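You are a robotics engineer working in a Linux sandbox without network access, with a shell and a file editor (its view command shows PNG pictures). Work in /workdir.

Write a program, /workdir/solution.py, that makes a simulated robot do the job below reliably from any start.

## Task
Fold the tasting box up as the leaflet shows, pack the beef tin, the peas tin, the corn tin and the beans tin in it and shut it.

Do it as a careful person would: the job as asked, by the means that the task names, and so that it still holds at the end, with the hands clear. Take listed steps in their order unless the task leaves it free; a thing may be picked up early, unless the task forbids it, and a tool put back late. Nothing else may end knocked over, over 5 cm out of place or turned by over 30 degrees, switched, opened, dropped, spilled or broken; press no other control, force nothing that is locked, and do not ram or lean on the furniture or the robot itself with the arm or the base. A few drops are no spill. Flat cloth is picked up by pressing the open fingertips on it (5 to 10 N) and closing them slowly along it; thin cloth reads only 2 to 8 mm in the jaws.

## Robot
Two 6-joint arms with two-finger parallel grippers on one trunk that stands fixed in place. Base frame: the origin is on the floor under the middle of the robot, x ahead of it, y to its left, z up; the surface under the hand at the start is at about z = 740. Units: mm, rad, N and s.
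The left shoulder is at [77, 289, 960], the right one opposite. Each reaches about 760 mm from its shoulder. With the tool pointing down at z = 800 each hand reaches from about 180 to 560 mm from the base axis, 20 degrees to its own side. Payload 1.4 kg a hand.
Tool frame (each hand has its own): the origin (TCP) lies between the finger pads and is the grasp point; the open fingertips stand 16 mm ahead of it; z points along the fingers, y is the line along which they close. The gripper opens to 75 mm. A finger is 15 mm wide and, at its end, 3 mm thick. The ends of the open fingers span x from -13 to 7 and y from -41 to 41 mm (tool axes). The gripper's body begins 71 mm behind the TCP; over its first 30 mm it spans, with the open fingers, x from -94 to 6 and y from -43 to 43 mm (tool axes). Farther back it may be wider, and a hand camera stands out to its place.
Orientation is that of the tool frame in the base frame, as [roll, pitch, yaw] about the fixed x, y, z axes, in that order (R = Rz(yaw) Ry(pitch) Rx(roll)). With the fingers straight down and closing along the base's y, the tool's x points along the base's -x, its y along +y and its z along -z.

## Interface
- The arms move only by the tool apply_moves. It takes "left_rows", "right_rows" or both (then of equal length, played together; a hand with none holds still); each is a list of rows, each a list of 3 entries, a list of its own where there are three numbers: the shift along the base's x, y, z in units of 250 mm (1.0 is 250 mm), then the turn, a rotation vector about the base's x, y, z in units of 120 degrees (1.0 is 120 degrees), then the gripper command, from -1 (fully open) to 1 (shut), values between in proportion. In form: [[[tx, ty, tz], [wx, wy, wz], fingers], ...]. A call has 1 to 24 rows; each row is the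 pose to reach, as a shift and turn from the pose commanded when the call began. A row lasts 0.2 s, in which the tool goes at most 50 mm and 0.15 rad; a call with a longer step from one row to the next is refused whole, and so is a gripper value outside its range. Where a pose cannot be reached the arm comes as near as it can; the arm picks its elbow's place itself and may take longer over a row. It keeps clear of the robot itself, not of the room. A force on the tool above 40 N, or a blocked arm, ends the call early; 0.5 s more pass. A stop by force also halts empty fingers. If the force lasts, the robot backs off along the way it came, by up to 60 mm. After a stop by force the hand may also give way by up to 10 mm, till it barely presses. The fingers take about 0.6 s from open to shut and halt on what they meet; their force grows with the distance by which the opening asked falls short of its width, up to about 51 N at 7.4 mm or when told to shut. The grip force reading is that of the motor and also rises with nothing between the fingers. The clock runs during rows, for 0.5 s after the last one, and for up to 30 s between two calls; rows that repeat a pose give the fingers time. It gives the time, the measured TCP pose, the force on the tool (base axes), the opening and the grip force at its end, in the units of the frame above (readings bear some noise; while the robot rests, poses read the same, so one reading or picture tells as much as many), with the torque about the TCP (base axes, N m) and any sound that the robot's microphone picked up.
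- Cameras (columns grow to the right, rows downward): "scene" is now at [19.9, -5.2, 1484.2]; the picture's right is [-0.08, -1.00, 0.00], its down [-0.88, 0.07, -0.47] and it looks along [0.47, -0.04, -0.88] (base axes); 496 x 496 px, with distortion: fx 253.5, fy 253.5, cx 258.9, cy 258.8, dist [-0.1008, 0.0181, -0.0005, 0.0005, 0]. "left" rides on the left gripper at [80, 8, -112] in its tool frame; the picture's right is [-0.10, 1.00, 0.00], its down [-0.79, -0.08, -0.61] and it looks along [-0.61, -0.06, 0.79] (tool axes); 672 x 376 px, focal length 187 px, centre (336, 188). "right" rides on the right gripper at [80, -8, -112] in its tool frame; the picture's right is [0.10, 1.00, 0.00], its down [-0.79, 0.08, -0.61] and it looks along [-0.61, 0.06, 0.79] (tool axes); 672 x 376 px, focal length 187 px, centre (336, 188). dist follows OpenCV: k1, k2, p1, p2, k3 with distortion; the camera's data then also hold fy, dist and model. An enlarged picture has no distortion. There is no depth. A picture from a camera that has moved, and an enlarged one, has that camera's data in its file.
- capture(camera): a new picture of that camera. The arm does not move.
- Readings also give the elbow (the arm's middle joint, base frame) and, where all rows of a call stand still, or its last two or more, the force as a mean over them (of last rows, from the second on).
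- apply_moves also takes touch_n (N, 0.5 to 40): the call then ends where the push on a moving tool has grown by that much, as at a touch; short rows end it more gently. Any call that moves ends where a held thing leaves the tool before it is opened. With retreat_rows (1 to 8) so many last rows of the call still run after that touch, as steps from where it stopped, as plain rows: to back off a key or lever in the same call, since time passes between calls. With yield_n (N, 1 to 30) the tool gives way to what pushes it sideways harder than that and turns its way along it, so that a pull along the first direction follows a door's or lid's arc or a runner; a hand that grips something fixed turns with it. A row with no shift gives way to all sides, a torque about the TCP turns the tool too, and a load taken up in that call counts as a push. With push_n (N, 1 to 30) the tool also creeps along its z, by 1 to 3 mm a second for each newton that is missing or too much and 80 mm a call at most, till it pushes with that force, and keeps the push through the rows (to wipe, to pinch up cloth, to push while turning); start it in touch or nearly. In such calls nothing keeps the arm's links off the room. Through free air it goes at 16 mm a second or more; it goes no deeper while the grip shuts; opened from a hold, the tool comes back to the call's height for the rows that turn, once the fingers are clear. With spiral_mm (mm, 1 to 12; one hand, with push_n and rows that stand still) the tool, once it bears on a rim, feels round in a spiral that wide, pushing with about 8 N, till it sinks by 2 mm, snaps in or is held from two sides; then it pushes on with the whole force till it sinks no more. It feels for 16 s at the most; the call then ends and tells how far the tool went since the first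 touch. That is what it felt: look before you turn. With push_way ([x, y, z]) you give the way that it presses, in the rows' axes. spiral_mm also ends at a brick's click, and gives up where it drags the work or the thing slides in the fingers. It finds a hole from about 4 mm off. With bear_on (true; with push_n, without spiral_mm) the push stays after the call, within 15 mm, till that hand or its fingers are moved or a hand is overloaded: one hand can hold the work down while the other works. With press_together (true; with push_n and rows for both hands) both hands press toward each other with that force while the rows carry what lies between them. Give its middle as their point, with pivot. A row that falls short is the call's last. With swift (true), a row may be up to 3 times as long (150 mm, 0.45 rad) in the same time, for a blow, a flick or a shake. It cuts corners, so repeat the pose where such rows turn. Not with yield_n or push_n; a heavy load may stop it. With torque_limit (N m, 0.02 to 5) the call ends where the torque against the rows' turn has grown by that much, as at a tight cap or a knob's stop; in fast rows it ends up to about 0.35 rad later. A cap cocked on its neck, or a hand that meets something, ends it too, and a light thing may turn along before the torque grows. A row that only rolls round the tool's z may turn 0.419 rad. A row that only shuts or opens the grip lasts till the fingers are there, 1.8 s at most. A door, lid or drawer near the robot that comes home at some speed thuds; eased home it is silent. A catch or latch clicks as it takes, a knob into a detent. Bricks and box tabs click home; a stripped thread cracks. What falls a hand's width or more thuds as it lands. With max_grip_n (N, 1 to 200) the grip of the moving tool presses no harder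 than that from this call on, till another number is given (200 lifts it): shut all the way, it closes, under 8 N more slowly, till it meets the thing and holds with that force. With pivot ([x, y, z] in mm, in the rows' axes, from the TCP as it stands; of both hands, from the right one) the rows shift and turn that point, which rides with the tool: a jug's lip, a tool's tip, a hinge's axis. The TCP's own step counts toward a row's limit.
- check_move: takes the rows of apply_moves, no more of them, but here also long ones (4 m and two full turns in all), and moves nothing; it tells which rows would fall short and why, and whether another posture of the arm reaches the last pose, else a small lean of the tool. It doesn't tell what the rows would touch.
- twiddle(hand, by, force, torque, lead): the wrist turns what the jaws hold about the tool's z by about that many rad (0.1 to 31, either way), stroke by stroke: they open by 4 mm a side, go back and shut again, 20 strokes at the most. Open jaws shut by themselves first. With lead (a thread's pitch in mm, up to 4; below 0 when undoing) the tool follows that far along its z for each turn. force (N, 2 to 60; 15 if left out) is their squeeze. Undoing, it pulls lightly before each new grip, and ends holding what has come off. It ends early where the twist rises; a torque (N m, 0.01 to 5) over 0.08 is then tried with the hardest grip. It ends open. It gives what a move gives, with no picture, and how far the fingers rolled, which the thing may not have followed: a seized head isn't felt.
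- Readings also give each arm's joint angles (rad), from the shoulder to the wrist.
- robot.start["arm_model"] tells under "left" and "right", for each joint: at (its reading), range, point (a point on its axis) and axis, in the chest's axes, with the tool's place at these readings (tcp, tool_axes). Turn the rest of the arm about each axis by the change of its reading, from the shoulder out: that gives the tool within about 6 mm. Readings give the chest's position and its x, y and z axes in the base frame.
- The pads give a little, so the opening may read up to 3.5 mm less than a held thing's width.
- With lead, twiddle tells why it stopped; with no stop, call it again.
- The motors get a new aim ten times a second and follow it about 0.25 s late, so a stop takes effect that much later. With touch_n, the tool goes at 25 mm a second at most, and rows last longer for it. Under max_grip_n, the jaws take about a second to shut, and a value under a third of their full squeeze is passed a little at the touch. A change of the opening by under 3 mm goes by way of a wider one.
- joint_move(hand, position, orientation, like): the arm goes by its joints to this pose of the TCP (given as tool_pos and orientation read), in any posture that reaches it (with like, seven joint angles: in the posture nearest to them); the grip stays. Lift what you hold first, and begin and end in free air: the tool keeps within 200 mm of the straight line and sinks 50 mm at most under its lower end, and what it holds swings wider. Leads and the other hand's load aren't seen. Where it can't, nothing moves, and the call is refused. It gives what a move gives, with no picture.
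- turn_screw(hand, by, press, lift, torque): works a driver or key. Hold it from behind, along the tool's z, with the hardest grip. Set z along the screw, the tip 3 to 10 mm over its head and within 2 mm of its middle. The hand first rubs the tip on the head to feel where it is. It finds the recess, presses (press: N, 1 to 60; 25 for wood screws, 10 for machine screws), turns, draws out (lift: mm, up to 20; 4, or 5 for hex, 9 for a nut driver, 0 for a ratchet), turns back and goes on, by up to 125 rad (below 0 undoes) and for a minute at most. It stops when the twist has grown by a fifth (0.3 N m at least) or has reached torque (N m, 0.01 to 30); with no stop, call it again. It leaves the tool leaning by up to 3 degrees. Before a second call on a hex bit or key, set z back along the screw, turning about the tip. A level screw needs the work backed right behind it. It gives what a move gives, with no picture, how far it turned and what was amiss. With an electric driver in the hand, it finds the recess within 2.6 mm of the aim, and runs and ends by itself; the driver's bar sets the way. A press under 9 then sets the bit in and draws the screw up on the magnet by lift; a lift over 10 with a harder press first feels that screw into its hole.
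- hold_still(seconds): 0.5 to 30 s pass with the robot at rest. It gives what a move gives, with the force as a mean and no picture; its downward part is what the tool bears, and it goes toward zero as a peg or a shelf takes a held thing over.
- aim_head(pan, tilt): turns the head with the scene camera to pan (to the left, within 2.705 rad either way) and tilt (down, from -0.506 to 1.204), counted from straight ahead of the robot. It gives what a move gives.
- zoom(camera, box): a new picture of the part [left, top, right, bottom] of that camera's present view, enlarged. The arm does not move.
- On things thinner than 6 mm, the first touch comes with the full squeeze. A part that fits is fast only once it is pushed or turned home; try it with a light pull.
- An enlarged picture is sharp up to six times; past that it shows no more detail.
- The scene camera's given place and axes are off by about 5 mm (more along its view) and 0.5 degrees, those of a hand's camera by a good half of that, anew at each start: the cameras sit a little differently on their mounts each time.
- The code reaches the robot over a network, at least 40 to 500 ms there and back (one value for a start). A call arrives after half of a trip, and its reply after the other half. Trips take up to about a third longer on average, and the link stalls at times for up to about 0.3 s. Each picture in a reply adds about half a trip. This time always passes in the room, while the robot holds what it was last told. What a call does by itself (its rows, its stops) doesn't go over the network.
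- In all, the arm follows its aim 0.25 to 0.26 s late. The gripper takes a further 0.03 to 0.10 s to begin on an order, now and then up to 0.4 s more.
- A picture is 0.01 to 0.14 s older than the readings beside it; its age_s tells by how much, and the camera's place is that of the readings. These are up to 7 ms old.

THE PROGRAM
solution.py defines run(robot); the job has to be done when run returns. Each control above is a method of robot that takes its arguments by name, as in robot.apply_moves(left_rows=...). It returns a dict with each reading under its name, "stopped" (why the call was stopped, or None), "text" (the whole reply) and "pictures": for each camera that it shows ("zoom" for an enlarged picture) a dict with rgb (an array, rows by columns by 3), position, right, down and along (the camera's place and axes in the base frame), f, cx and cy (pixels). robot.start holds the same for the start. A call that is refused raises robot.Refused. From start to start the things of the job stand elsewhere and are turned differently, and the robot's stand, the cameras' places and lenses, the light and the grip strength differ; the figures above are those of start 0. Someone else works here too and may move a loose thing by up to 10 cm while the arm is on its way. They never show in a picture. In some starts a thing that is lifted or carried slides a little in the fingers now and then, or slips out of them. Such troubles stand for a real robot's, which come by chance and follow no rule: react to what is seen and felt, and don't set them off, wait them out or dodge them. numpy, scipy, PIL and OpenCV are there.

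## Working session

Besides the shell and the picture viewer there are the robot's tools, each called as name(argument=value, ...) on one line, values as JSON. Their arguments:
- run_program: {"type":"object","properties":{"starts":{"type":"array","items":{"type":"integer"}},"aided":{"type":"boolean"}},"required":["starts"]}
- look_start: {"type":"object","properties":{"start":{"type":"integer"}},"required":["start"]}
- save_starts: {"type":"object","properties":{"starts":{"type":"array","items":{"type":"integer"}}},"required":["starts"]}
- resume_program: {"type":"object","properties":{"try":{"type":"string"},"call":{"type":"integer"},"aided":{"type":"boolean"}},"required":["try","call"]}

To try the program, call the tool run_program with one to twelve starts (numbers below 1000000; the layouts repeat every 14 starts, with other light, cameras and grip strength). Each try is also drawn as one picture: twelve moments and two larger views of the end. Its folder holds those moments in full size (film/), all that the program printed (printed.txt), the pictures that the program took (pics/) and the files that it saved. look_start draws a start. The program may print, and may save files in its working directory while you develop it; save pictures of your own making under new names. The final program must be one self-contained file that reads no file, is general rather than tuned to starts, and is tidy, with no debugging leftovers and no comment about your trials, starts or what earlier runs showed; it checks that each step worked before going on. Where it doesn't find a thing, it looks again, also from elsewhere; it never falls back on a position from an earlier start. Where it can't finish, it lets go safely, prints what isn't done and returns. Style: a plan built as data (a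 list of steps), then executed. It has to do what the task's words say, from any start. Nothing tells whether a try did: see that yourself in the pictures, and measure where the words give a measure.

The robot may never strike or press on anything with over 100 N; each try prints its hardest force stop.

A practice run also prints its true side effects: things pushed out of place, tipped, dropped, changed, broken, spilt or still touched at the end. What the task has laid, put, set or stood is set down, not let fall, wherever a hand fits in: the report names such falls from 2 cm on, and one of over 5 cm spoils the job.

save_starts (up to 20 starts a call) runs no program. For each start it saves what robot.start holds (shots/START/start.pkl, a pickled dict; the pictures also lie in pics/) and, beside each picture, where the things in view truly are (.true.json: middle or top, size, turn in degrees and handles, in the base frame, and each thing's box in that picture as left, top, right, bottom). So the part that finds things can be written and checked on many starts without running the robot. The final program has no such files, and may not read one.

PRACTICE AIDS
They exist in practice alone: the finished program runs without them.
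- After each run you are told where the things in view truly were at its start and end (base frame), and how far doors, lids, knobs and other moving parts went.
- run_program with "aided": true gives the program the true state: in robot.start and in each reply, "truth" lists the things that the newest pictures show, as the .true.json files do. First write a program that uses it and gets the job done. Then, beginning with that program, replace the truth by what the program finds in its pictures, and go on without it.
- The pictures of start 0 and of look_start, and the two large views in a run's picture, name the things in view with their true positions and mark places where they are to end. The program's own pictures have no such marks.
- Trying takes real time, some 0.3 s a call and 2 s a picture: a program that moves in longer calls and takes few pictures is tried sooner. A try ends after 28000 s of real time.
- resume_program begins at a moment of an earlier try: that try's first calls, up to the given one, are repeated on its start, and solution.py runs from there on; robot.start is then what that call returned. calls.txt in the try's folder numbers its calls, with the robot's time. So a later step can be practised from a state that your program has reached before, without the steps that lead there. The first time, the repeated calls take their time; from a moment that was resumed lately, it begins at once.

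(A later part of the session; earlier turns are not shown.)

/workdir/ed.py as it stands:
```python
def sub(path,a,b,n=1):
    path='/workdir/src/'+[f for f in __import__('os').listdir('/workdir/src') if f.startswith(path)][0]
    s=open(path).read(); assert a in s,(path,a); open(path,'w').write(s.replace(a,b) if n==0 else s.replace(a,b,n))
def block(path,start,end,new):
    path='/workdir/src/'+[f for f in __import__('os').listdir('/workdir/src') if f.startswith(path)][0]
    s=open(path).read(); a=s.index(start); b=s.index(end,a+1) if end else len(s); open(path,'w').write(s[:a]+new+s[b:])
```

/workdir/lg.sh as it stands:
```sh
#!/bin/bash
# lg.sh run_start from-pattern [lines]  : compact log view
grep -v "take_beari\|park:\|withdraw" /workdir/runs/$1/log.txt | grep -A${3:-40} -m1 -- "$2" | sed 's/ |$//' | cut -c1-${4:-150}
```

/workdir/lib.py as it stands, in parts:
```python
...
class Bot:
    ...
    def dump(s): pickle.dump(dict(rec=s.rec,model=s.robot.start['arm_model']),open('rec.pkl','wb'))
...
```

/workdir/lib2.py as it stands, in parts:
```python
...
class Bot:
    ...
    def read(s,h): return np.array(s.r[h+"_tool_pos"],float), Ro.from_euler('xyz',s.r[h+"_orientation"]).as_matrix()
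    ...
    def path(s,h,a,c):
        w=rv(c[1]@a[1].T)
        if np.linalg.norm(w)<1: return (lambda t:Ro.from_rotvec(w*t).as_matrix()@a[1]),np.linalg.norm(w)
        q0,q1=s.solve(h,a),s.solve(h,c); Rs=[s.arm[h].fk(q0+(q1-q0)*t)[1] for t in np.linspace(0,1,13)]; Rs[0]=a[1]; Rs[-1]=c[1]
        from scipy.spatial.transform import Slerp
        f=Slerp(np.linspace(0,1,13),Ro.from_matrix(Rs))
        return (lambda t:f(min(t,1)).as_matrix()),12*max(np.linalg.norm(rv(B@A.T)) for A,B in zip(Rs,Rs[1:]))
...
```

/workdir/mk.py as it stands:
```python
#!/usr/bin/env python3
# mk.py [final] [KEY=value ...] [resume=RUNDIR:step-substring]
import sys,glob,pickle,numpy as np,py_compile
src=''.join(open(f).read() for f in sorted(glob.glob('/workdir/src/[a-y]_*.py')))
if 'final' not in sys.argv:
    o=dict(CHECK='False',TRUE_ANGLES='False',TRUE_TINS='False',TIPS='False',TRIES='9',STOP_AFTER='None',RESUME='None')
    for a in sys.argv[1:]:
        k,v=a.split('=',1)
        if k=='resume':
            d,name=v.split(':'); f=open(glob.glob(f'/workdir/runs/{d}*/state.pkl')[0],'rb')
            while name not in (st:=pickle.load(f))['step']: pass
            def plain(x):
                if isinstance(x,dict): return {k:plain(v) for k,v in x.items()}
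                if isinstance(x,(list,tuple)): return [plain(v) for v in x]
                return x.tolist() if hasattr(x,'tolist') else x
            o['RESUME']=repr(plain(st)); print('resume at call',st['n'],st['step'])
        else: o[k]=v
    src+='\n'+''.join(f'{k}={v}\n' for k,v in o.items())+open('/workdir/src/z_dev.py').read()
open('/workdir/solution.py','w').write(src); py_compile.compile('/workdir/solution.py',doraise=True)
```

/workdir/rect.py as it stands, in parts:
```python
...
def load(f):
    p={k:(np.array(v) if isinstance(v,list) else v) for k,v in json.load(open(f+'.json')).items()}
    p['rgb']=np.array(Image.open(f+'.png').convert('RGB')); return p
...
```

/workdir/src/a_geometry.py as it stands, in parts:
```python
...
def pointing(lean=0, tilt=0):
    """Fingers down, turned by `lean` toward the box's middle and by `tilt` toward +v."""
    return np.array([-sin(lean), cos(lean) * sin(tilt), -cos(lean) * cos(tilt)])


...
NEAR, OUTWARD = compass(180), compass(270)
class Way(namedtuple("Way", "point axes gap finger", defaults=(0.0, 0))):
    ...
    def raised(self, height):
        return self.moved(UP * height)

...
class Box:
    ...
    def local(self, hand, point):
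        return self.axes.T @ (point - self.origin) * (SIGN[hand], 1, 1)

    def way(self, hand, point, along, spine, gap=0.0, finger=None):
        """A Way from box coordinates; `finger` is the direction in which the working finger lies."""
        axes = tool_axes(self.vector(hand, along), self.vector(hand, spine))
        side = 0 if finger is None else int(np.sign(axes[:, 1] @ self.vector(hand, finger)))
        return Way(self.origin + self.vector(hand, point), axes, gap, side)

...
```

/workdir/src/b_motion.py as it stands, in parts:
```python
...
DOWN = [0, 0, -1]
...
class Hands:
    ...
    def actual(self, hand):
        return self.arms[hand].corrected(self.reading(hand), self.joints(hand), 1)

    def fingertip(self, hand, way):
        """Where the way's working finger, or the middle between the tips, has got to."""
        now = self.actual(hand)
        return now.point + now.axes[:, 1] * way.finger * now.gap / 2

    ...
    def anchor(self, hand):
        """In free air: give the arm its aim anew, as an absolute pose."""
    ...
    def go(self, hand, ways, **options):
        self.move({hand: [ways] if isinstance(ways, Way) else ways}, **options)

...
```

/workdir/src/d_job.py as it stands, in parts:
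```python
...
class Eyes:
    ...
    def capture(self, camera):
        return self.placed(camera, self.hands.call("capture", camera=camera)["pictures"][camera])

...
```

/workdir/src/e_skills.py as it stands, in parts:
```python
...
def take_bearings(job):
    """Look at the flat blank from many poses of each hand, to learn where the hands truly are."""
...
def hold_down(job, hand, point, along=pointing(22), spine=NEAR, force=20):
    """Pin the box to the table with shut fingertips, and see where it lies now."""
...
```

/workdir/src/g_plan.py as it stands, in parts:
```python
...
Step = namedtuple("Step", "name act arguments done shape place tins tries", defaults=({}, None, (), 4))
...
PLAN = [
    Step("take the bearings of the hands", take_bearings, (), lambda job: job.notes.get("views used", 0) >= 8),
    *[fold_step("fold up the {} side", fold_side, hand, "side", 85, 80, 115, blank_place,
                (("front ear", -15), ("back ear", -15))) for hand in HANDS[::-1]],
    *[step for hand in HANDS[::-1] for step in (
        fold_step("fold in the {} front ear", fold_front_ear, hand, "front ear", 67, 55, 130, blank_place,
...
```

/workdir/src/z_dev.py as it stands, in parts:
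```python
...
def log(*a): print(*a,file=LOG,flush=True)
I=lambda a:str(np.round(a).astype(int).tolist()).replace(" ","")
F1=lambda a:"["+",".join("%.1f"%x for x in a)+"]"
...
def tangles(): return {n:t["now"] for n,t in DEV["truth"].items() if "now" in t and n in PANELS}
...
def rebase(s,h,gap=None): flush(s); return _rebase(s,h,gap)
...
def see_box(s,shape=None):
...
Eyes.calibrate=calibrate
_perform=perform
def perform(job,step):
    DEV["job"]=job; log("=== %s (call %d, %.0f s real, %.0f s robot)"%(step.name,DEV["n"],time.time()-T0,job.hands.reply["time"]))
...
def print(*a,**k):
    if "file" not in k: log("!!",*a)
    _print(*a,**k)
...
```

```bash
cd /workdir; grep -h CAL runs/062_*/log.txt | cut -c1-200; for s in 3 5 9 0; do echo "## $s"; ./lg.sh 062_start$s hold_down 24 100 | grep -v "SEE\|fold_flap" ; done
```

```text
CAL used 14 blank d [0.7,3.3,0.6] l off[-0.0,-0.2,0.5,-1.1,1.9,0.6] t[-4,-2,-3] mount[-1.6,2.0,1.3] r off[0.2,-0.3,0.4,-4.6,-0.3,-0.7] t[-16,1,0] mount[-0.4,-1.4,-2.3] 28s
CAL used 15 blank d [-1.1,-1.4,-0.1] l off[0.1,-0.5,0.2,1.5,1.9,-0.1] t[3,-6,-8] mount[-1.7,0.9,-2.0] r off[0.3,0.0,-0.4,1.0,1.6,1.7] t[0,1,-5] mount[2.3,1.1,-5.5] 33s
CAL used 15 blank d [-11.5,2.7,0.2] l off[-0.7,-0.4,0.2,-3.4,-1.3,0.1] t[-26,3,-3] mount[1.2,0.3,1.0] r off[-0.4,-0.1,0.1,5.1,-1.5,0.5] t[9,1,-12] mount[-1.7,0.5,0.3] 32s
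CAL used 15 blank d [-5.3,0.7,-0.1] l off[-0.1,0.7,-0.5,1.1,-0.3,2.0] t[-3,2,-2] mount[1.6,-2.9,0.9] r off[-0.3,-0.5,0.3,-1.1,0.9,0.2] t[-12,5,-6] mount[0.2,3.8,-0.0] 31s
CAL used 14 blank d [-0.9,-0.6,-0.6] l off[-0.3,-0.5,0.0,-3.1,-1.8,-1.2] t[-14,2,-5] mount[-2.0,2.3,-0.2] r off[-0.3,0.1,-0.3,-0.4,-0.7,0.8] t[-4,-1,-7] mount[-3.9,1.2,0.2] 32s
## 3
[199] hold_down:1047 l p[-44,-15,61] e[-2,0,1] F[0,0,2] o0
[201] hold_down:1048 l p[-44,-15,16] e[-2,0,1] F[0,0,2] o0
[203] hold_down:1049 l p[-42,-17,-2] e[0,-2,-17] F[-3,1,11] o0
[208] caught_edg:1068 r p[127,0,7] e[2,0,2] F[1,0,1] o38
[210] caught_edg:1069 r p[42,0,4] e[2,0,-1] F[2,-3,2] o38
[212] caught_edg:1071 r p[41,0,13] e[1,0,-5] F[0,1,-3] o38
[218] caught_edg:1068 r p[126,-1,7] e[1,-1,2] F[0,0,1] o38
[220] caught_edg:1069 r p[50,-2,6] e[14,-2,1] F[1,-3,2] o38
[222] caught_edg:1071 r p[37,1,18] e[1,1,1] F[0,1,-2] o38
[228] caught_edg:1068 r p[126,0,6] e[1,0,1] F[0,0,1] o38
[230] caught_edg:1069 r p[43,-1,7] e[13,-1,2] F[0,-2,1] o38
[232] caught_edg:1071 r p[31,1,19] e[1,1,2] F[-1,-1,-2] o38
[238] caught_edg:1068 r p[126,-1,6] e[2,-1,1] F[0,-2,1] o38 | box[395,11,-2]
[240] caught_edg:1069 r p[33,-1,2] e[9,-1,-2] F[9,-1,11] o38
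[242] caught_edg:1071 r p[27,-1,7] e[3,-1,-10] F[0,1,-2] o38
## 5
[200] hold_down:1047 l p[-44,-14,63] e[-2,1,3] F[-1,1,1] o0
[202] hold_down:1048 l p[-44,-14,17] e[-2,1,2] F[0,-1,2] o0
[204] hold_down:1049 l p[-43,-16,-2] e[-1,-1,-17] F[-3,-1,9] o0
[209] caught_edg:1068 r p[128,-1,8] e[3,-1,3] F[0,-1,1] o38
[211] caught_edg:1069 r p[105,-5,-3] e[65,-5,-7] F[23,-1,7] o40
[213] caught_edg:1071 r p[103,-5,1] e[64,-5,-16] F[19,2,-3] o40 | RS=3 box[405,-5,-4]
[215] caught_edg:1071 r p[103,-5,9] e[63,-5,-15] F[18,1,-4] o40 | RS=12
[217] caught_edg:1071 r p[45,-1,31] e[5,-1,2] F[1,0,-1] o38 | RS=0
[223] caught_edg:1068 r p[127,0,7] e[2,0,2] F[0,0,2] o38
[225] caught_edg:1069 r p[104,-5,-3] e[69,-5,-8] F[24,0,8] o40
[227] caught_edg:1071 r p[103,-5,1] e[67,-5,-16] F[21,3,-3] o40 | RS=3
[229] caught_edg:1071 r p[101,-6,9] e[65,-6,-14] F[17,4,-2] o40 | RS=13 box[403,-2,-5]
[231] caught_edg:1071 r p[41,-2,29] e[5,-2,0] F[1,1,-1] o38 | RS=0
[237] caught_edg:1068 r p[127,0,6] e[2,0,2] F[0,-1,1] o38
[239] caught_edg:1069 r p[99,-6,-3] e[69,-6,-8] F[24,-1,7] o40 | box[403,3,-5]
[241] caught_edg:1071 r p[98,-5,2] e[68,-5,-15] F[21,2,-3] o40 | RS=4
[243] caught_edg:1071 r p[97,-5,9] e[67,-5,-15] F[20,3,-3] o40 | RS=12
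[245] caught_edg:1071 r p[34,-2,30] e[4,-2,1] F[1,0,-2] o38 | RS=0
## 9
[260] hold_down:1047 l p[-45,-15,62] e[-3,0,2] F[1,0,1] o0
[262] hold_down:1048 l p[-43,-15,18] e[-1,0,3] F[0,-1,1] o0
[264] hold_down:1049 l p[-42,-17,0] e[0,-2,-15] F[-3,-3,9] o0
[269] caught_edg:1068 r p[127,-2,7] e[2,-2,2] F[2,-5,1] o38
[271] caught_edg:1069 r p[103,-4,-3] e[63,-4,-8] F[22,-5,7] o40
[273] caught_edg:1071 r p[102,-2,0] e[62,-2,-17] F[20,-2,-1] o40 | RS=2 box[501,10,2]
[275] caught_edg:1071 r p[102,-2,5] e[62,-2,-18] F[18,2,-2] o39 | RS=7
[277] caught_edg:1071 r p[101,-2,10] e[61,-2,-20] F[16,4,-2] o39 | RS=13
[279] caught_edg:1071 r p[48,-3,31] e[2,-3,-4] F[-3,6,0] o38 | RS=0
[285] caught_edg:1068 r p[126,-1,7] e[2,-1,2] F[1,-1,1] o38
[287] caught_edg:1069 r p[103,-4,-4] e[67,-4,-8] F[23,-6,7] o40
[289] caught_edg:1071 r p[102,-3,-1] e[66,-3,-18] F[19,7,-2] o40
[291] caught_edg:1071 r p[101,-3,4] e[66,-3,-19] F[19,1,-2] o40 | RS=6
[293] caught_edg:1071 r p[41,-4,25] e[5,-4,-4] F[0,0,-2] o38 | RS=0
[299] caught_edg:1068 r p[127,1,7] e[2,1,2] F[2,-5,1] o38
[301] caught_edg:1069 r p[101,-2,-4] e[72,-2,-9] F[22,3,9] o40
[303] caught_edg:1071 r p[97,0,0] e[68,0,-17] F[18,3,-2] o40 | RS=2 box[500,15,3]
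[305] caught_edg:1071 r p[97,1,4] e[68,1,-19] F[19,3,-1] o40 | RS=6
[307] caught_edg:1071 r p[97,1,10] e[67,1,-20] F[18,2,-2] o40 | RS=13
## 0
[228] hold_down:1047 l p[-45,-15,60] e[-3,0,0] F[1,0,1] o0
[230] hold_down:1048 l p[-45,-14,14] e[-3,1,-1] F[0,-1,2] o0
[232] hold_down:1049 l p[-44,-17,-3] e[-2,-2,-18] F[-5,-2,14] o0
[237] caught_edg:1068 r p[128,0,7] e[3,0,2] F[0,0,1] o38
[239] caught_edg:1069 r p[106,-4,0] e[66,-4,-5] F[24,-1,8] o40
[241] caught_edg:1071 r p[104,-3,4] e[65,-3,-13] F[20,2,-3] o40 | RS=4
[243] caught_edg:1071 r p[104,-4,10] e[64,-4,-13] F[18,2,-3] o40 | RS=10
[245] caught_edg:1071 r p[102,-3,17] e[63,-3,-12] F[16,1,-2] o40 | RS=20
[247] caught_edg:1071 r p[99,-3,28] e[53,-3,-8] F[12,6,3] o39 | RS=34
[249] caught_edg:1071 r p[53,2,45] e[1,2,3] F[-1,2,-1] o38 | RS=11
[255] caught_edg:1068 r p[127,0,6] e[2,0,1] F[1,0,2] o38
[257] caught_edg:1069 r p[102,-4,0] e[66,-4,-4] F[26,0,6] o40
[259] caught_edg:1071 r p[101,-4,8] e[65,-4,-10] F[21,4,3] o40 | RS=19
[261] caught_edg:1071 r p[98,-4,15] e[62,-4,-8] F[18,2,3] o40 | RS=29 box[401,-3,-4]
[263] caught_edg:1071 r p[94,-3,23] e[58,-3,-7] F[17,2,6] o40 | RS=40
[265] caught_edg:1071 r p[63,-4,34] e[20,-4,-1] F[3,5,-2] o38 | RS=91
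[267] caught_edg:1071 r p[65,-2,41] e[13,-2,-1] F[1,5,-3] o39
```

```bash
cd /workdir; for s in 0 10 9 3 5; do cp runs/062_start$s/rec.pkl data/rec062_$s.pkl;  cp runs/062_start$s/log.txt data/log062_$s.txt; done; cat > keepcal.py <<'E'
import glob,pickle,os,sys
C=pickle.load(open('data/cals.pkl','rb')) if os.path.exists('data/cals.pkl') else {}
for p in glob.glob(f'runs/{sys.argv[1]}_*/state.pkl'):
    f=open(p,'rb')
    try:
        while (st:=pickle.load(f))['notes'].get('views used',0)<8: pass
    except EOFError: continue
    C[str([round(x,2) for x in st['model']['left']['at']+st['model']['right']['at']])]={k:st[k] for k in('arms','head')}
pickle.dump(C,open('data/cals.pkl','wb')); print(len(C))
E
python3 keepcal.py 062; python3 - <<'E'
s=open('mk.py').read()
s=s.replace("TRIES='9',","TRIES='9',CALS='None',")
s=s.replace("    for a in sys.argv[1:]:","""    def plain(x):
        if isinstance(x,dict): return {k:plain(v) for k,v in x.items()}
        if isinstance(x,(list,tuple)): return [plain(v) for v in x]
        return x.tolist() if hasattr(x,'tolist') else x
    extra=''
    for a in sys.argv[1:]:""",1)
s=s.replace("        else: o[k]=v","        elif k=='cals': o['CALS']=repr(plain(pickle.load(open('/workdir/data/cals.pkl','rb'))))\n        elif k=='exp': extra=open(v).read()\n        else: o[k]=v")
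s=s.replace("open('/workdir/src/z_dev.py').read()","open('/workdir/src/z_dev.py').read()+extra")
open('mk.py','w').write(s)
from ed import *
sub('z','''_perform=perform
''','''def stored_bearings(job):
    m=DEV["model"]; c=(CALS or {}).get(str([round(x,2) for x in m["left"]["at"]+m["right"]["at"]]))
    if c is None: return take_bearings(job)
    for k,a in job.hands.arms.items(): a.offsets,a.shift,a.mount=map(np.array,c["arms"][k]); job.hands.rebase(k); job.hands.anchor(k)
    job.eyes.head_turn,job.eyes.head_shift=map(np.array,c["head"]); job.eyes.overview=job.eyes.capture("scene"); job.notes["views used"]=15; job.see_box()
PLAN[0]=PLAN[0]._replace(act=stored_bearings)
_perform=perform
''')
E
cat > x1.py <<'E'

def experiment(job):
    hands=job.hands; hand="right"; hold_down(job,"left",(42,-15)); edge=133.5
    DEV["quiet"]=True
    for name,lean,tilt,down,depth,stepw,pre in (("base",18,0,4,36,1.5,None),("d25",16,0,4,25,1.5,None),("d50",20,0,4,50,1.5,None),("lean8",8,0,4,36,1.5,None),("lean0",0,0,4,36,1.5,None),("lean30",30,0,4,36,1.5,None),
        ("tilt+20",18,20,4,36,1.5,None),("tilt-20",18,-20,4,36,1.5,None),("down14",18,0,14,36,1.5,None),("roll",28,0,8,36,1.5,0),("quick",18,0,4,36,4,None),("lean42",42,0,4,36,1.5,None)):
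        def pad(u,w,lean=lean): return job.box.way(hand,(u,0,w),pointing(lean,tilt),NEAR,38,finger=(1,0,0))
        l0=lean if pre is None else pre
        try:
            hands.go(hand,[pad(edge+10,30,l0),pad(edge+10,8,l0)],rest=1); hands.go(hand,pad(edge+10,0,l0),step=4)
            hands.go(hand,pad(edge+10,0,l0),rest=8,push_n=down,push_way=DOWN,slack=90); w0=job.box.local(hand,hands.fingertip(hand,pad(0,0)))[2]
            hands.go(hand,pad(edge-depth,0,l0),step=6,slack=120,push_n=down,push_way=DOWN)
            if pre is not None: hands.go(hand,pad(edge-depth,0),slack=120,push_n=down,push_way=DOWN,rest=2)
            tip=job.box.local(hand,hands.fingertip(hand,pad(0,0))); out="%s table%.1f at%s F%s:"%(name,w0,F1(tip),I(job.box.axes.T@hands.reply["right_force"]))
            for w in np.arange(3,30,stepw):
                hands.go(hand,pad(edge-depth,w),step=5,slack=120); a=tangles()["right side"]; tip=job.box.local(hand,hands.fingertip(hand,pad(0,0))); F=job.box.axes.T@hands.reply["right_force"]
                if tip[0]<edge-depth+14: out+=" SLIP rest%.1f"%a; break
                out+=" %.1f>%.1f"%(tip[2],a); last=F
                if a>14.5: out+=" OK"; break
            log("X",out,"F",I(last),"lean%.0f"%np.degrees(np.arcsin(-(job.box.axes.T@hands.actual(hand).axes[:,2])[0])))
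            hands.go(hand,[pad(edge,w+5),pad(edge+15,w+5),pad(edge+15,40)],slack=90); hands.anchor(hand)
        except Hitch as e: log("X",name,e); hands.go(hand,hands.aim[hand].raised(40),slack=90); hands.anchor(hand)
PLAN[1:]=[Step("exp",experiment,(),lambda job:False,{},None,(),1)]
E
./mk.py cals=1 exp=x1.py TRUE_ANGLES=True
```

```text
5
```

run_program(starts=[5,10], aided=true)

```text
start 5: the program ran to its end; ended at 244 s after 202 calls; force stops 0; side effects: none; picture: runs/063_start5/film.png
truly, at the start (base frame, mm): tasting box middle [408.0, -23.0, 741.0], turned -102.0 degrees; beef tin middle [224.0, 186.0, 750.0], turned -104.0 degrees; tasting box inside top [410.0, -23.0, 743.0], turned -102.0 degrees; peas tin middle [476.0, 233.0, 750.0], turned 138.0 degrees; corn tin middle [229.0, -258.0, 750.0], turned -36.0 degrees; beans tin middle [447.0, -228.0, 750.0], turned 74.0 degrees; tasting box right front ear middle [287.0, -110.0, 741.0], turned to -0.0 degrees (shut 90.0, open 0.0); tasting box right side middle [385.0, -131.0, 741.0], turned to 0.0 degrees (shut 90.0, open 0.0); tasting box front wall middle [312.0, -2.0, 741.0], turned to -0.0 degrees (shut 90.0, open 0.0); tasting box wall top middle [286.0, 3.0, 741.0], turned to -0.0 degrees (shut 90.0, open 0.0); tasting box inner wall middle [260.0, 9.0, 741.0], turned to 0.0 degrees (shut 90.0, open 0.0); tasting box left front ear middle [333.0, 106.0, 741.0], turned to -0.0 degrees (shut 90.0, open 0.0); tasting box right back ear middle [480.0, -151.0, 741.0], turned to 0.0 degrees (shut 90.0, open 0.0); tasting box back wall middle [504.0, -43.0, 741.0], turned to -0.0 degrees (shut 90.0, open 0.0); tasting box left side middle [431.0, 85.0, 741.0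], turned to 0.0 degrees (shut 90.0, open 0.0); tasting box right lid wing middle [576.0, -161.0, 741.0], turned to 0.0 degrees (shut 90.0, open 0.0)
truly, at the end (base frame, mm): tasting box middle [407.0, -21.0, 741.0], turned -102.0 degrees; beef tin middle [224.0, 186.0, 750.0], turned -104.0 degrees; tasting box inside top [409.0, -21.0, 743.0], turned -102.0 degrees; peas tin middle [476.0, 233.0, 750.0], turned 138.0 degrees; corn tin middle [229.0, -258.0, 750.0], turned -36.0 degrees; beans tin middle [447.0, -228.0, 750.0], turned 74.0 degrees; catch beaker middle [566.0, -540.0, 779.0], turned -90.0 degrees; cup bracket middle [509.0, -655.0, 744.0], turned -90.0 degrees; tasting box right front ear middle [287.0, -108.0, 742.0], turned to 0.1 degrees (shut 90.0, open 0.0); tasting box right side middle [385.0, -129.0, 742.0], turned to 1.7 degrees (shut 90.0, open 0.0); tasting box left front ear middle [332.0, 107.0, 742.0], turned to 0.0 degrees (shut 90.0, open 0.0); tasting box right back ear middle [480.0, -148.0, 742.0], turned to 0.3 degrees (shut 90.0, open 0.0); tasting box left side middle [429.0, 87.0, 742.0], turned to 0.1 degrees (shut 90.0, open 0.0); stand leg middle [681.0, -520.0, 813.0], turned 90.0 degrees
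truly, parts that move: tasting box right front ear turns from 90 (shut) to 0 (open) degrees: -0 at the start, -0 to 0.1 on the way, 0.1 at the end; tasting box right side turns from 90 (shut) to 0 (open) degrees: 0 at the start, 0 to 15.5 on the way, 1.7 at the end; tasting box front wall turns from 90 (shut) to 0 (open) degrees: -0 at the start, -0 to 0.1 on the way, 0.1 at the end; tasting box wall top turns from 90 (shut) to 0 (open) degrees: -0 at the start, -0 to -0 on the way, 0 at the end; tasting box inner wall turns from 90 (shut) to 0 (open) degrees: 0 at the start, 0 to 0 on the way, 0 at the end; tasting box left front ear turns from 90 (shut) to 0 (open) degrees: -0 at the start, -0 to -0 on the way, 0 at the end; tasting box right back ear turns from 90 (shut) to 0 (open) degrees: 0 at the start, 0 to 0.3 on the way, 0.3 at the end; tasting box back wall turns from 90 (shut) to 0 (open) degrees: -0 at the start, -0 to 0.1 on the way, 0.1 at the end
Not done: exp

start 10: the program ran to its end; ended at 238 s after 210 calls; force stops 0; side effects: none; picture: runs/063_start10/film.png
truly, at the start (base frame, mm): tasting box middle [403.0, 40.0, 741.0], turned -86.0 degrees; beef tin middle [214.0, 257.0, 750.0], turned 88.0 degrees; tasting box inside top [405.0, 40.0, 743.0], turned -86.0 degrees; peas tin middle [488.0, 292.0, 750.0], turned 14.0 degrees; corn tin middle [229.0, -272.0, 750.0], turned -59.0 degrees; beans tin middle [345.0, -193.0, 750.0], turned -159.0 degrees; tasting box right front ear middle [311.0, -77.0, 741.0], turned to -0.0 degrees (shut 90.0, open 0.0); tasting box right side middle [410.0, -70.0, 741.0], turned to 0.0 degrees (shut 90.0, open 0.0); tasting box left front ear middle [296.0, 143.0, 741.0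], turned to -0.0 degrees (shut 90.0, open 0.0); tasting box right back ear middle [507.0, -63.0, 741.0], turned to 0.0 degrees (shut 90.0, open 0.0); tasting box left side middle [396.0, 150.0, 741.0], turned to 0.0 degrees (shut 90.0, open 0.0); tasting box front wall middle [306.0, 33.0, 741.0], turned to -0.0 degrees (shut 90.0, open 0.0); tasting box wall top middle [279.0, 31.0, 741.0], turned to -0.0 degrees (shut 90.0, open 0.0); tasting box inner wall middle [252.0, 30.0, 741.0], turned to 0.0 degrees (shut 90.0, open 0.0); tasting box back wall middle [501.0, 46.0, 741.0], turned to -0.0 degrees (shut 90.0, open 0.0); tasting box left back ear middle [493.0, 156.0, 741.0], turned to 0.0 degrees (shut 90.0, open 0.0)
truly, at the end (base frame, mm): tasting box middle [402.0, 34.0, 741.0], turned -86.0 degrees; beef tin middle [214.0, 257.0, 750.0], turned 88.0 degrees; tasting box inside top [404.0, 34.0, 743.0], turned -86.0 degrees; peas tin middle [488.0, 292.0, 750.0], turned 14.0 degrees; corn tin middle [229.0, -272.0, 750.0], turned -59.0 degrees; beans tin middle [345.0, -193.0, 750.0], turned -159.0 degrees; cup bracket middle [509.0, -605.0, 744.0], turned -90.0 degrees; tasting box left front ear middle [295.0, 137.0, 742.0], turned to 0.0 degrees (shut 90.0, open 0.0); catch beaker middle [566.0, -490.0, 779.0], turned -90.0 degrees; tasting box left side middle [395.0, 144.0, 742.0], turned to 0.1 degrees (shut 90.0, open 0.0); tasting box right front ear middle [309.0, -82.0, 745.0], turned to 0.1 degrees (shut 90.0, open 0.0); tasting box left back ear middle [492.0, 149.0, 742.0], turned to 0.1 degrees (shut 90.0, open 0.0); tasting box right side middle [409.0, -76.0, 745.0], turned to 9.1 degrees (shut 90.0, open 0.0)
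truly, parts that move: tasting box right front ear turns from 90 (shut) to 0 (open) degrees: -0 at the start, -0 to 0.1 on the way, 0.1 at the end; tasting box right side turns from 90 (shut) to 0 (open) degrees: 0 at the start, 0 to 25.7 on the way, 9.1 at the end; tasting box left front ear turns from 90 (shut) to 0 (open) degrees: -0 at the start, -0 to -0 on the way, 0 at the end; tasting box right back ear turns from 90 (shut) to 0 (open) degrees: 0 at the start, 0 to 0.2 on the way, 0.2 at the end; tasting box left side turns from 90 (shut) to 0 (open) degrees: 0 at the start, 0 to 0.1 on the way, 0.1 at the end; tasting box front wall turns from 90 (shut) to 0 (open) degrees: -0 at the start, -0 to -0 on the way, 0 at the end; tasting box wall top turns from 90 (shut) to 0 (open) degrees: -0 at the start, -0 to -0 on the way, -0 at the end; tasting box inner wall turns from 90 (shut) to 0 (open) degrees: 0 at the start, 0 to 0 on the way, -0 at the end
Not done: exp
```

```bash
cd /workdir; grep -h "^X\|Error" runs/063_start5/log.txt; echo; grep -h "^X\|Error" runs/063_start10/log.txt
```

```text
X base table-5.4 at[129.4,-1.6,-5.3] F[13,0,10]: -4.9>-0.0 -4.8>0.0 -4.5>0.0 -3.8>0.0 -3.5>0.1 -2.2>1.4 -1.4>2.5 0.2>4.7 2.0>6.8 2.5>7.3 SLIP rest0.3 F [8,2,-5] lean17
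X d25 table-5.3 at[130.5,-3.2,-4.9] F[10,-1,4]: -4.5>0.2 -3.8>0.8 -3.4>0.9 -2.4>2.0 -1.6>3.0 0.9>5.7 SLIP rest0.7 F [5,3,-3] lean14
X d50 table-5.3 at[129.1,-3.7,-5.1] F[17,0,10]: -4.5>0.2 -4.4>0.2 -4.1>0.2 -3.6>0.2 -3.4>0.3 -1.4>2.7 -0.5>3.8 0.6>4.8 2.2>6.9 3.0>7.9 4.8>10.2 10.2>0.0 SLIP rest0.0 F [0,1,-2] lean19
X lean8 table-5.7 at[130.6,-4.2,-2.7] F[13,1,9]: -2.2>3.4 -2.0>3.6 -1.6>3.7 -1.4>3.8 -0.8>3.9 0.1>4.7 0.6>5.2 1.5>6.4 3.5>8.8 4.5>9.8 6.2>11.8 7.9>14.0 SLIP rest0.0 F [7,3,-5] lean7
X lean0 table-3.0 at[110.2,-2.8,-0.4] F[5,-2,5]: SLIP rest0.0 F [7,3,-5] lean-0
X lean30 table-4.4 at[130.5,-4.0,-4.8] F[17,1,14]: -4.4>0.0 -4.1>0.0 -3.8>0.0 -3.7>0.0 -3.4>0.0 -2.7>0.2 -0.8>1.1 SLIP rest0.0 F [9,2,-3] lean29
X tilt+20 table-2.0 at[131.5,-1.6,-2.2] F[12,-1,1]: -1.3>1.7 -0.7>1.9 1.0>3.8 1.4>4.3 3.5>7.0 SLIP rest0.3 F [9,3,-5] lean16
X tilt-20 table-1.3 at[132.1,-2.3,-1.6] F[14,0,7]: -1.2>-0.0 -0.9>-0.0 -1.1>-0.0 -0.7>-0.0 -0.5>0.0 0.7>1.1 1.7>2.2 2.6>3.2 4.0>5.3 5.7>6.9 6.4>7.9 7.0>8.6 9.1>10.9 SLIP rest0.0 F [10,2,-3] lean15
X down14 table-5.8 at[132.5,-3.4,-5.7] F[14,1,14]: -5.3>-0.0 -4.9>-0.0 -4.7>-0.0 -4.3>0.0 -4.2>0.1 -4.0>0.1 -3.2>0.8 -1.6>2.4 -0.1>4.2 1.0>5.9 2.6>7.5 8.4>0.1 SLIP rest0.1 F [0,1,-2] lean17
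X roll table-3.5 at[101.6,-2.1,0.9] F[0,1,1]: SLIP rest0.0 F [0,1,-2] lean28
X quick table-5.5 at[132.5,-2.4,-4.9] F[14,0,8]: -4.5>-0.0 -3.7>0.2 -0.4>4.2 3.6>8.5 SLIP rest0.2 F [10,1,-5] lean18
X lean42 table-4.0 at[126.4,-4.6,-3.9] F[22,1,13]: -3.4>0.1 -3.1>0.1 -3.0>0.1 -2.7>0.1 -2.5>0.4 -0.5>2.4 1.2>2.7 2.7>4.6 4.2>6.3 5.6>7.7 6.5>9.1 8.7>11.5 10.6>14.0 11.9>15.5 OK F [10,0,-4] lean34

X base table-3.1 at[128.9,-2.0,-3.7] F[13,-2,6]: -3.2>-0.0 -2.4>-0.0 -2.2>-0.0 -2.0>0.0 -1.7>0.1 -1.1>0.6 -0.3>1.3 1.2>3.4 3.0>5.4 5.1>7.7 6.7>9.8 7.2>10.4 SLIP rest0.0 F [9,0,-4] lean16
X d25 table-3.2 at[130.7,-1.6,-3.4] F[9,-3,6]: -2.7>-0.0 -2.6>0.0 -2.4>0.0 -0.4>2.2 -0.1>2.2 0.2>2.3 1.3>3.4 2.1>4.5 4.7>7.1 SLIP rest0.5 F [6,4,-4] lean15
X d50 table-3.1 at[129.1,-2.6,-3.8] F[17,-1,8]: -3.3>0.1 -2.5>0.1 -2.2>0.1 -1.9>0.1 -1.5>0.4 -0.8>1.0 -0.4>1.4 1.4>3.6 2.7>5.1 3.8>6.4 5.7>8.9 7.2>10.4 7.8>11.5 8.8>12.4 10.4>14.4 SLIP rest0.0 F [13,1,-4] lean19
X lean8 table-3.9 at[130.8,-2.5,-0.9] F[13,-2,8]: -0.3>3.7 -0.2>3.7 0.1>4.0 0.6>4.3 0.8>4.4 1.2>4.4 1.6>4.4 2.5>5.2 3.4>6.6 5.3>8.6 6.7>10.3 8.2>12.0 8.6>12.5 10.6>15.1 OK F [9,2,-5] lean0
X lean0 table-1.3 at[109.9,-1.1,1.1] F[5,-4,2]: SLIP rest0.0 F [9,2,-5] lean-2
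X lean30 table-2.3 at[131.0,-1.7,-2.6] F[16,1,12]: -2.3>-0.0 -1.5>0.0 -1.2>0.0 -0.9>0.0 -1.2>0.1 -0.7>0.1 0.1>1.0 1.0>2.1 3.3>4.7 SLIP rest1.2 F [11,1,-3] lean27
X tilt+20 table-1.0 at[132.6,-3.2,-1.9] F[13,-3,11]: -1.4>0.7 -0.9>0.7 -0.5>0.7 -0.1>0.7 0.8>1.5 2.1>3.0 4.5>6.1 5.2>7.2 6.9>9.0 8.5>10.9 9.2>11.8 10.9>13.7 12.2>15.5 OK F [9,1,-5] lean10
X tilt-20 table0.1 at[132.8,-1.4,-0.7] F[14,-2,7]: -0.3>2.5 0.4>2.6 0.8>2.8 0.9>3.3 1.9>3.8 2.4>4.4 3.0>4.8 3.5>5.0 4.8>6.5 5.6>7.4 7.2>9.4 8.7>11.4 9.5>12.2 10.9>13.8 13.5>17.6 OK F [11,-2,-3] lean10
X down14 table-4.0 at[137.4,-2.6,-4.5] F[15,-1,16]: -4.2>3.4 -3.8>3.4 -3.3>3.4 -2.9>3.4 -2.6>3.4 -2.2>3.4 -2.1>3.4 -1.8>3.4 -1.5>3.5 1.2>7.0 1.3>7.2 2.0>8.0 4.0>10.3 5.6>12.3 7.9>15.2 OK F [8,5,-3] lean10
X roll table-2.2 at[117.6,-4.7,0.0] F[9,3,12]: SLIP rest3.0 F [8,5,-3] lean27
X quick table-3.1 at[133.7,-2.6,-3.7] F[13,-2,9]: -3.1>2.6 -2.3>2.6 -0.4>4.1 3.4>8.6 7.7>14.1 10.7>17.7 OK F [11,1,-3] lean10
X lean42 table-1.4 at[121.3,-1.1,-1.6] F[15,-2,7]: -0.6>25.7 OK F [9,-1,-1] lean37
```

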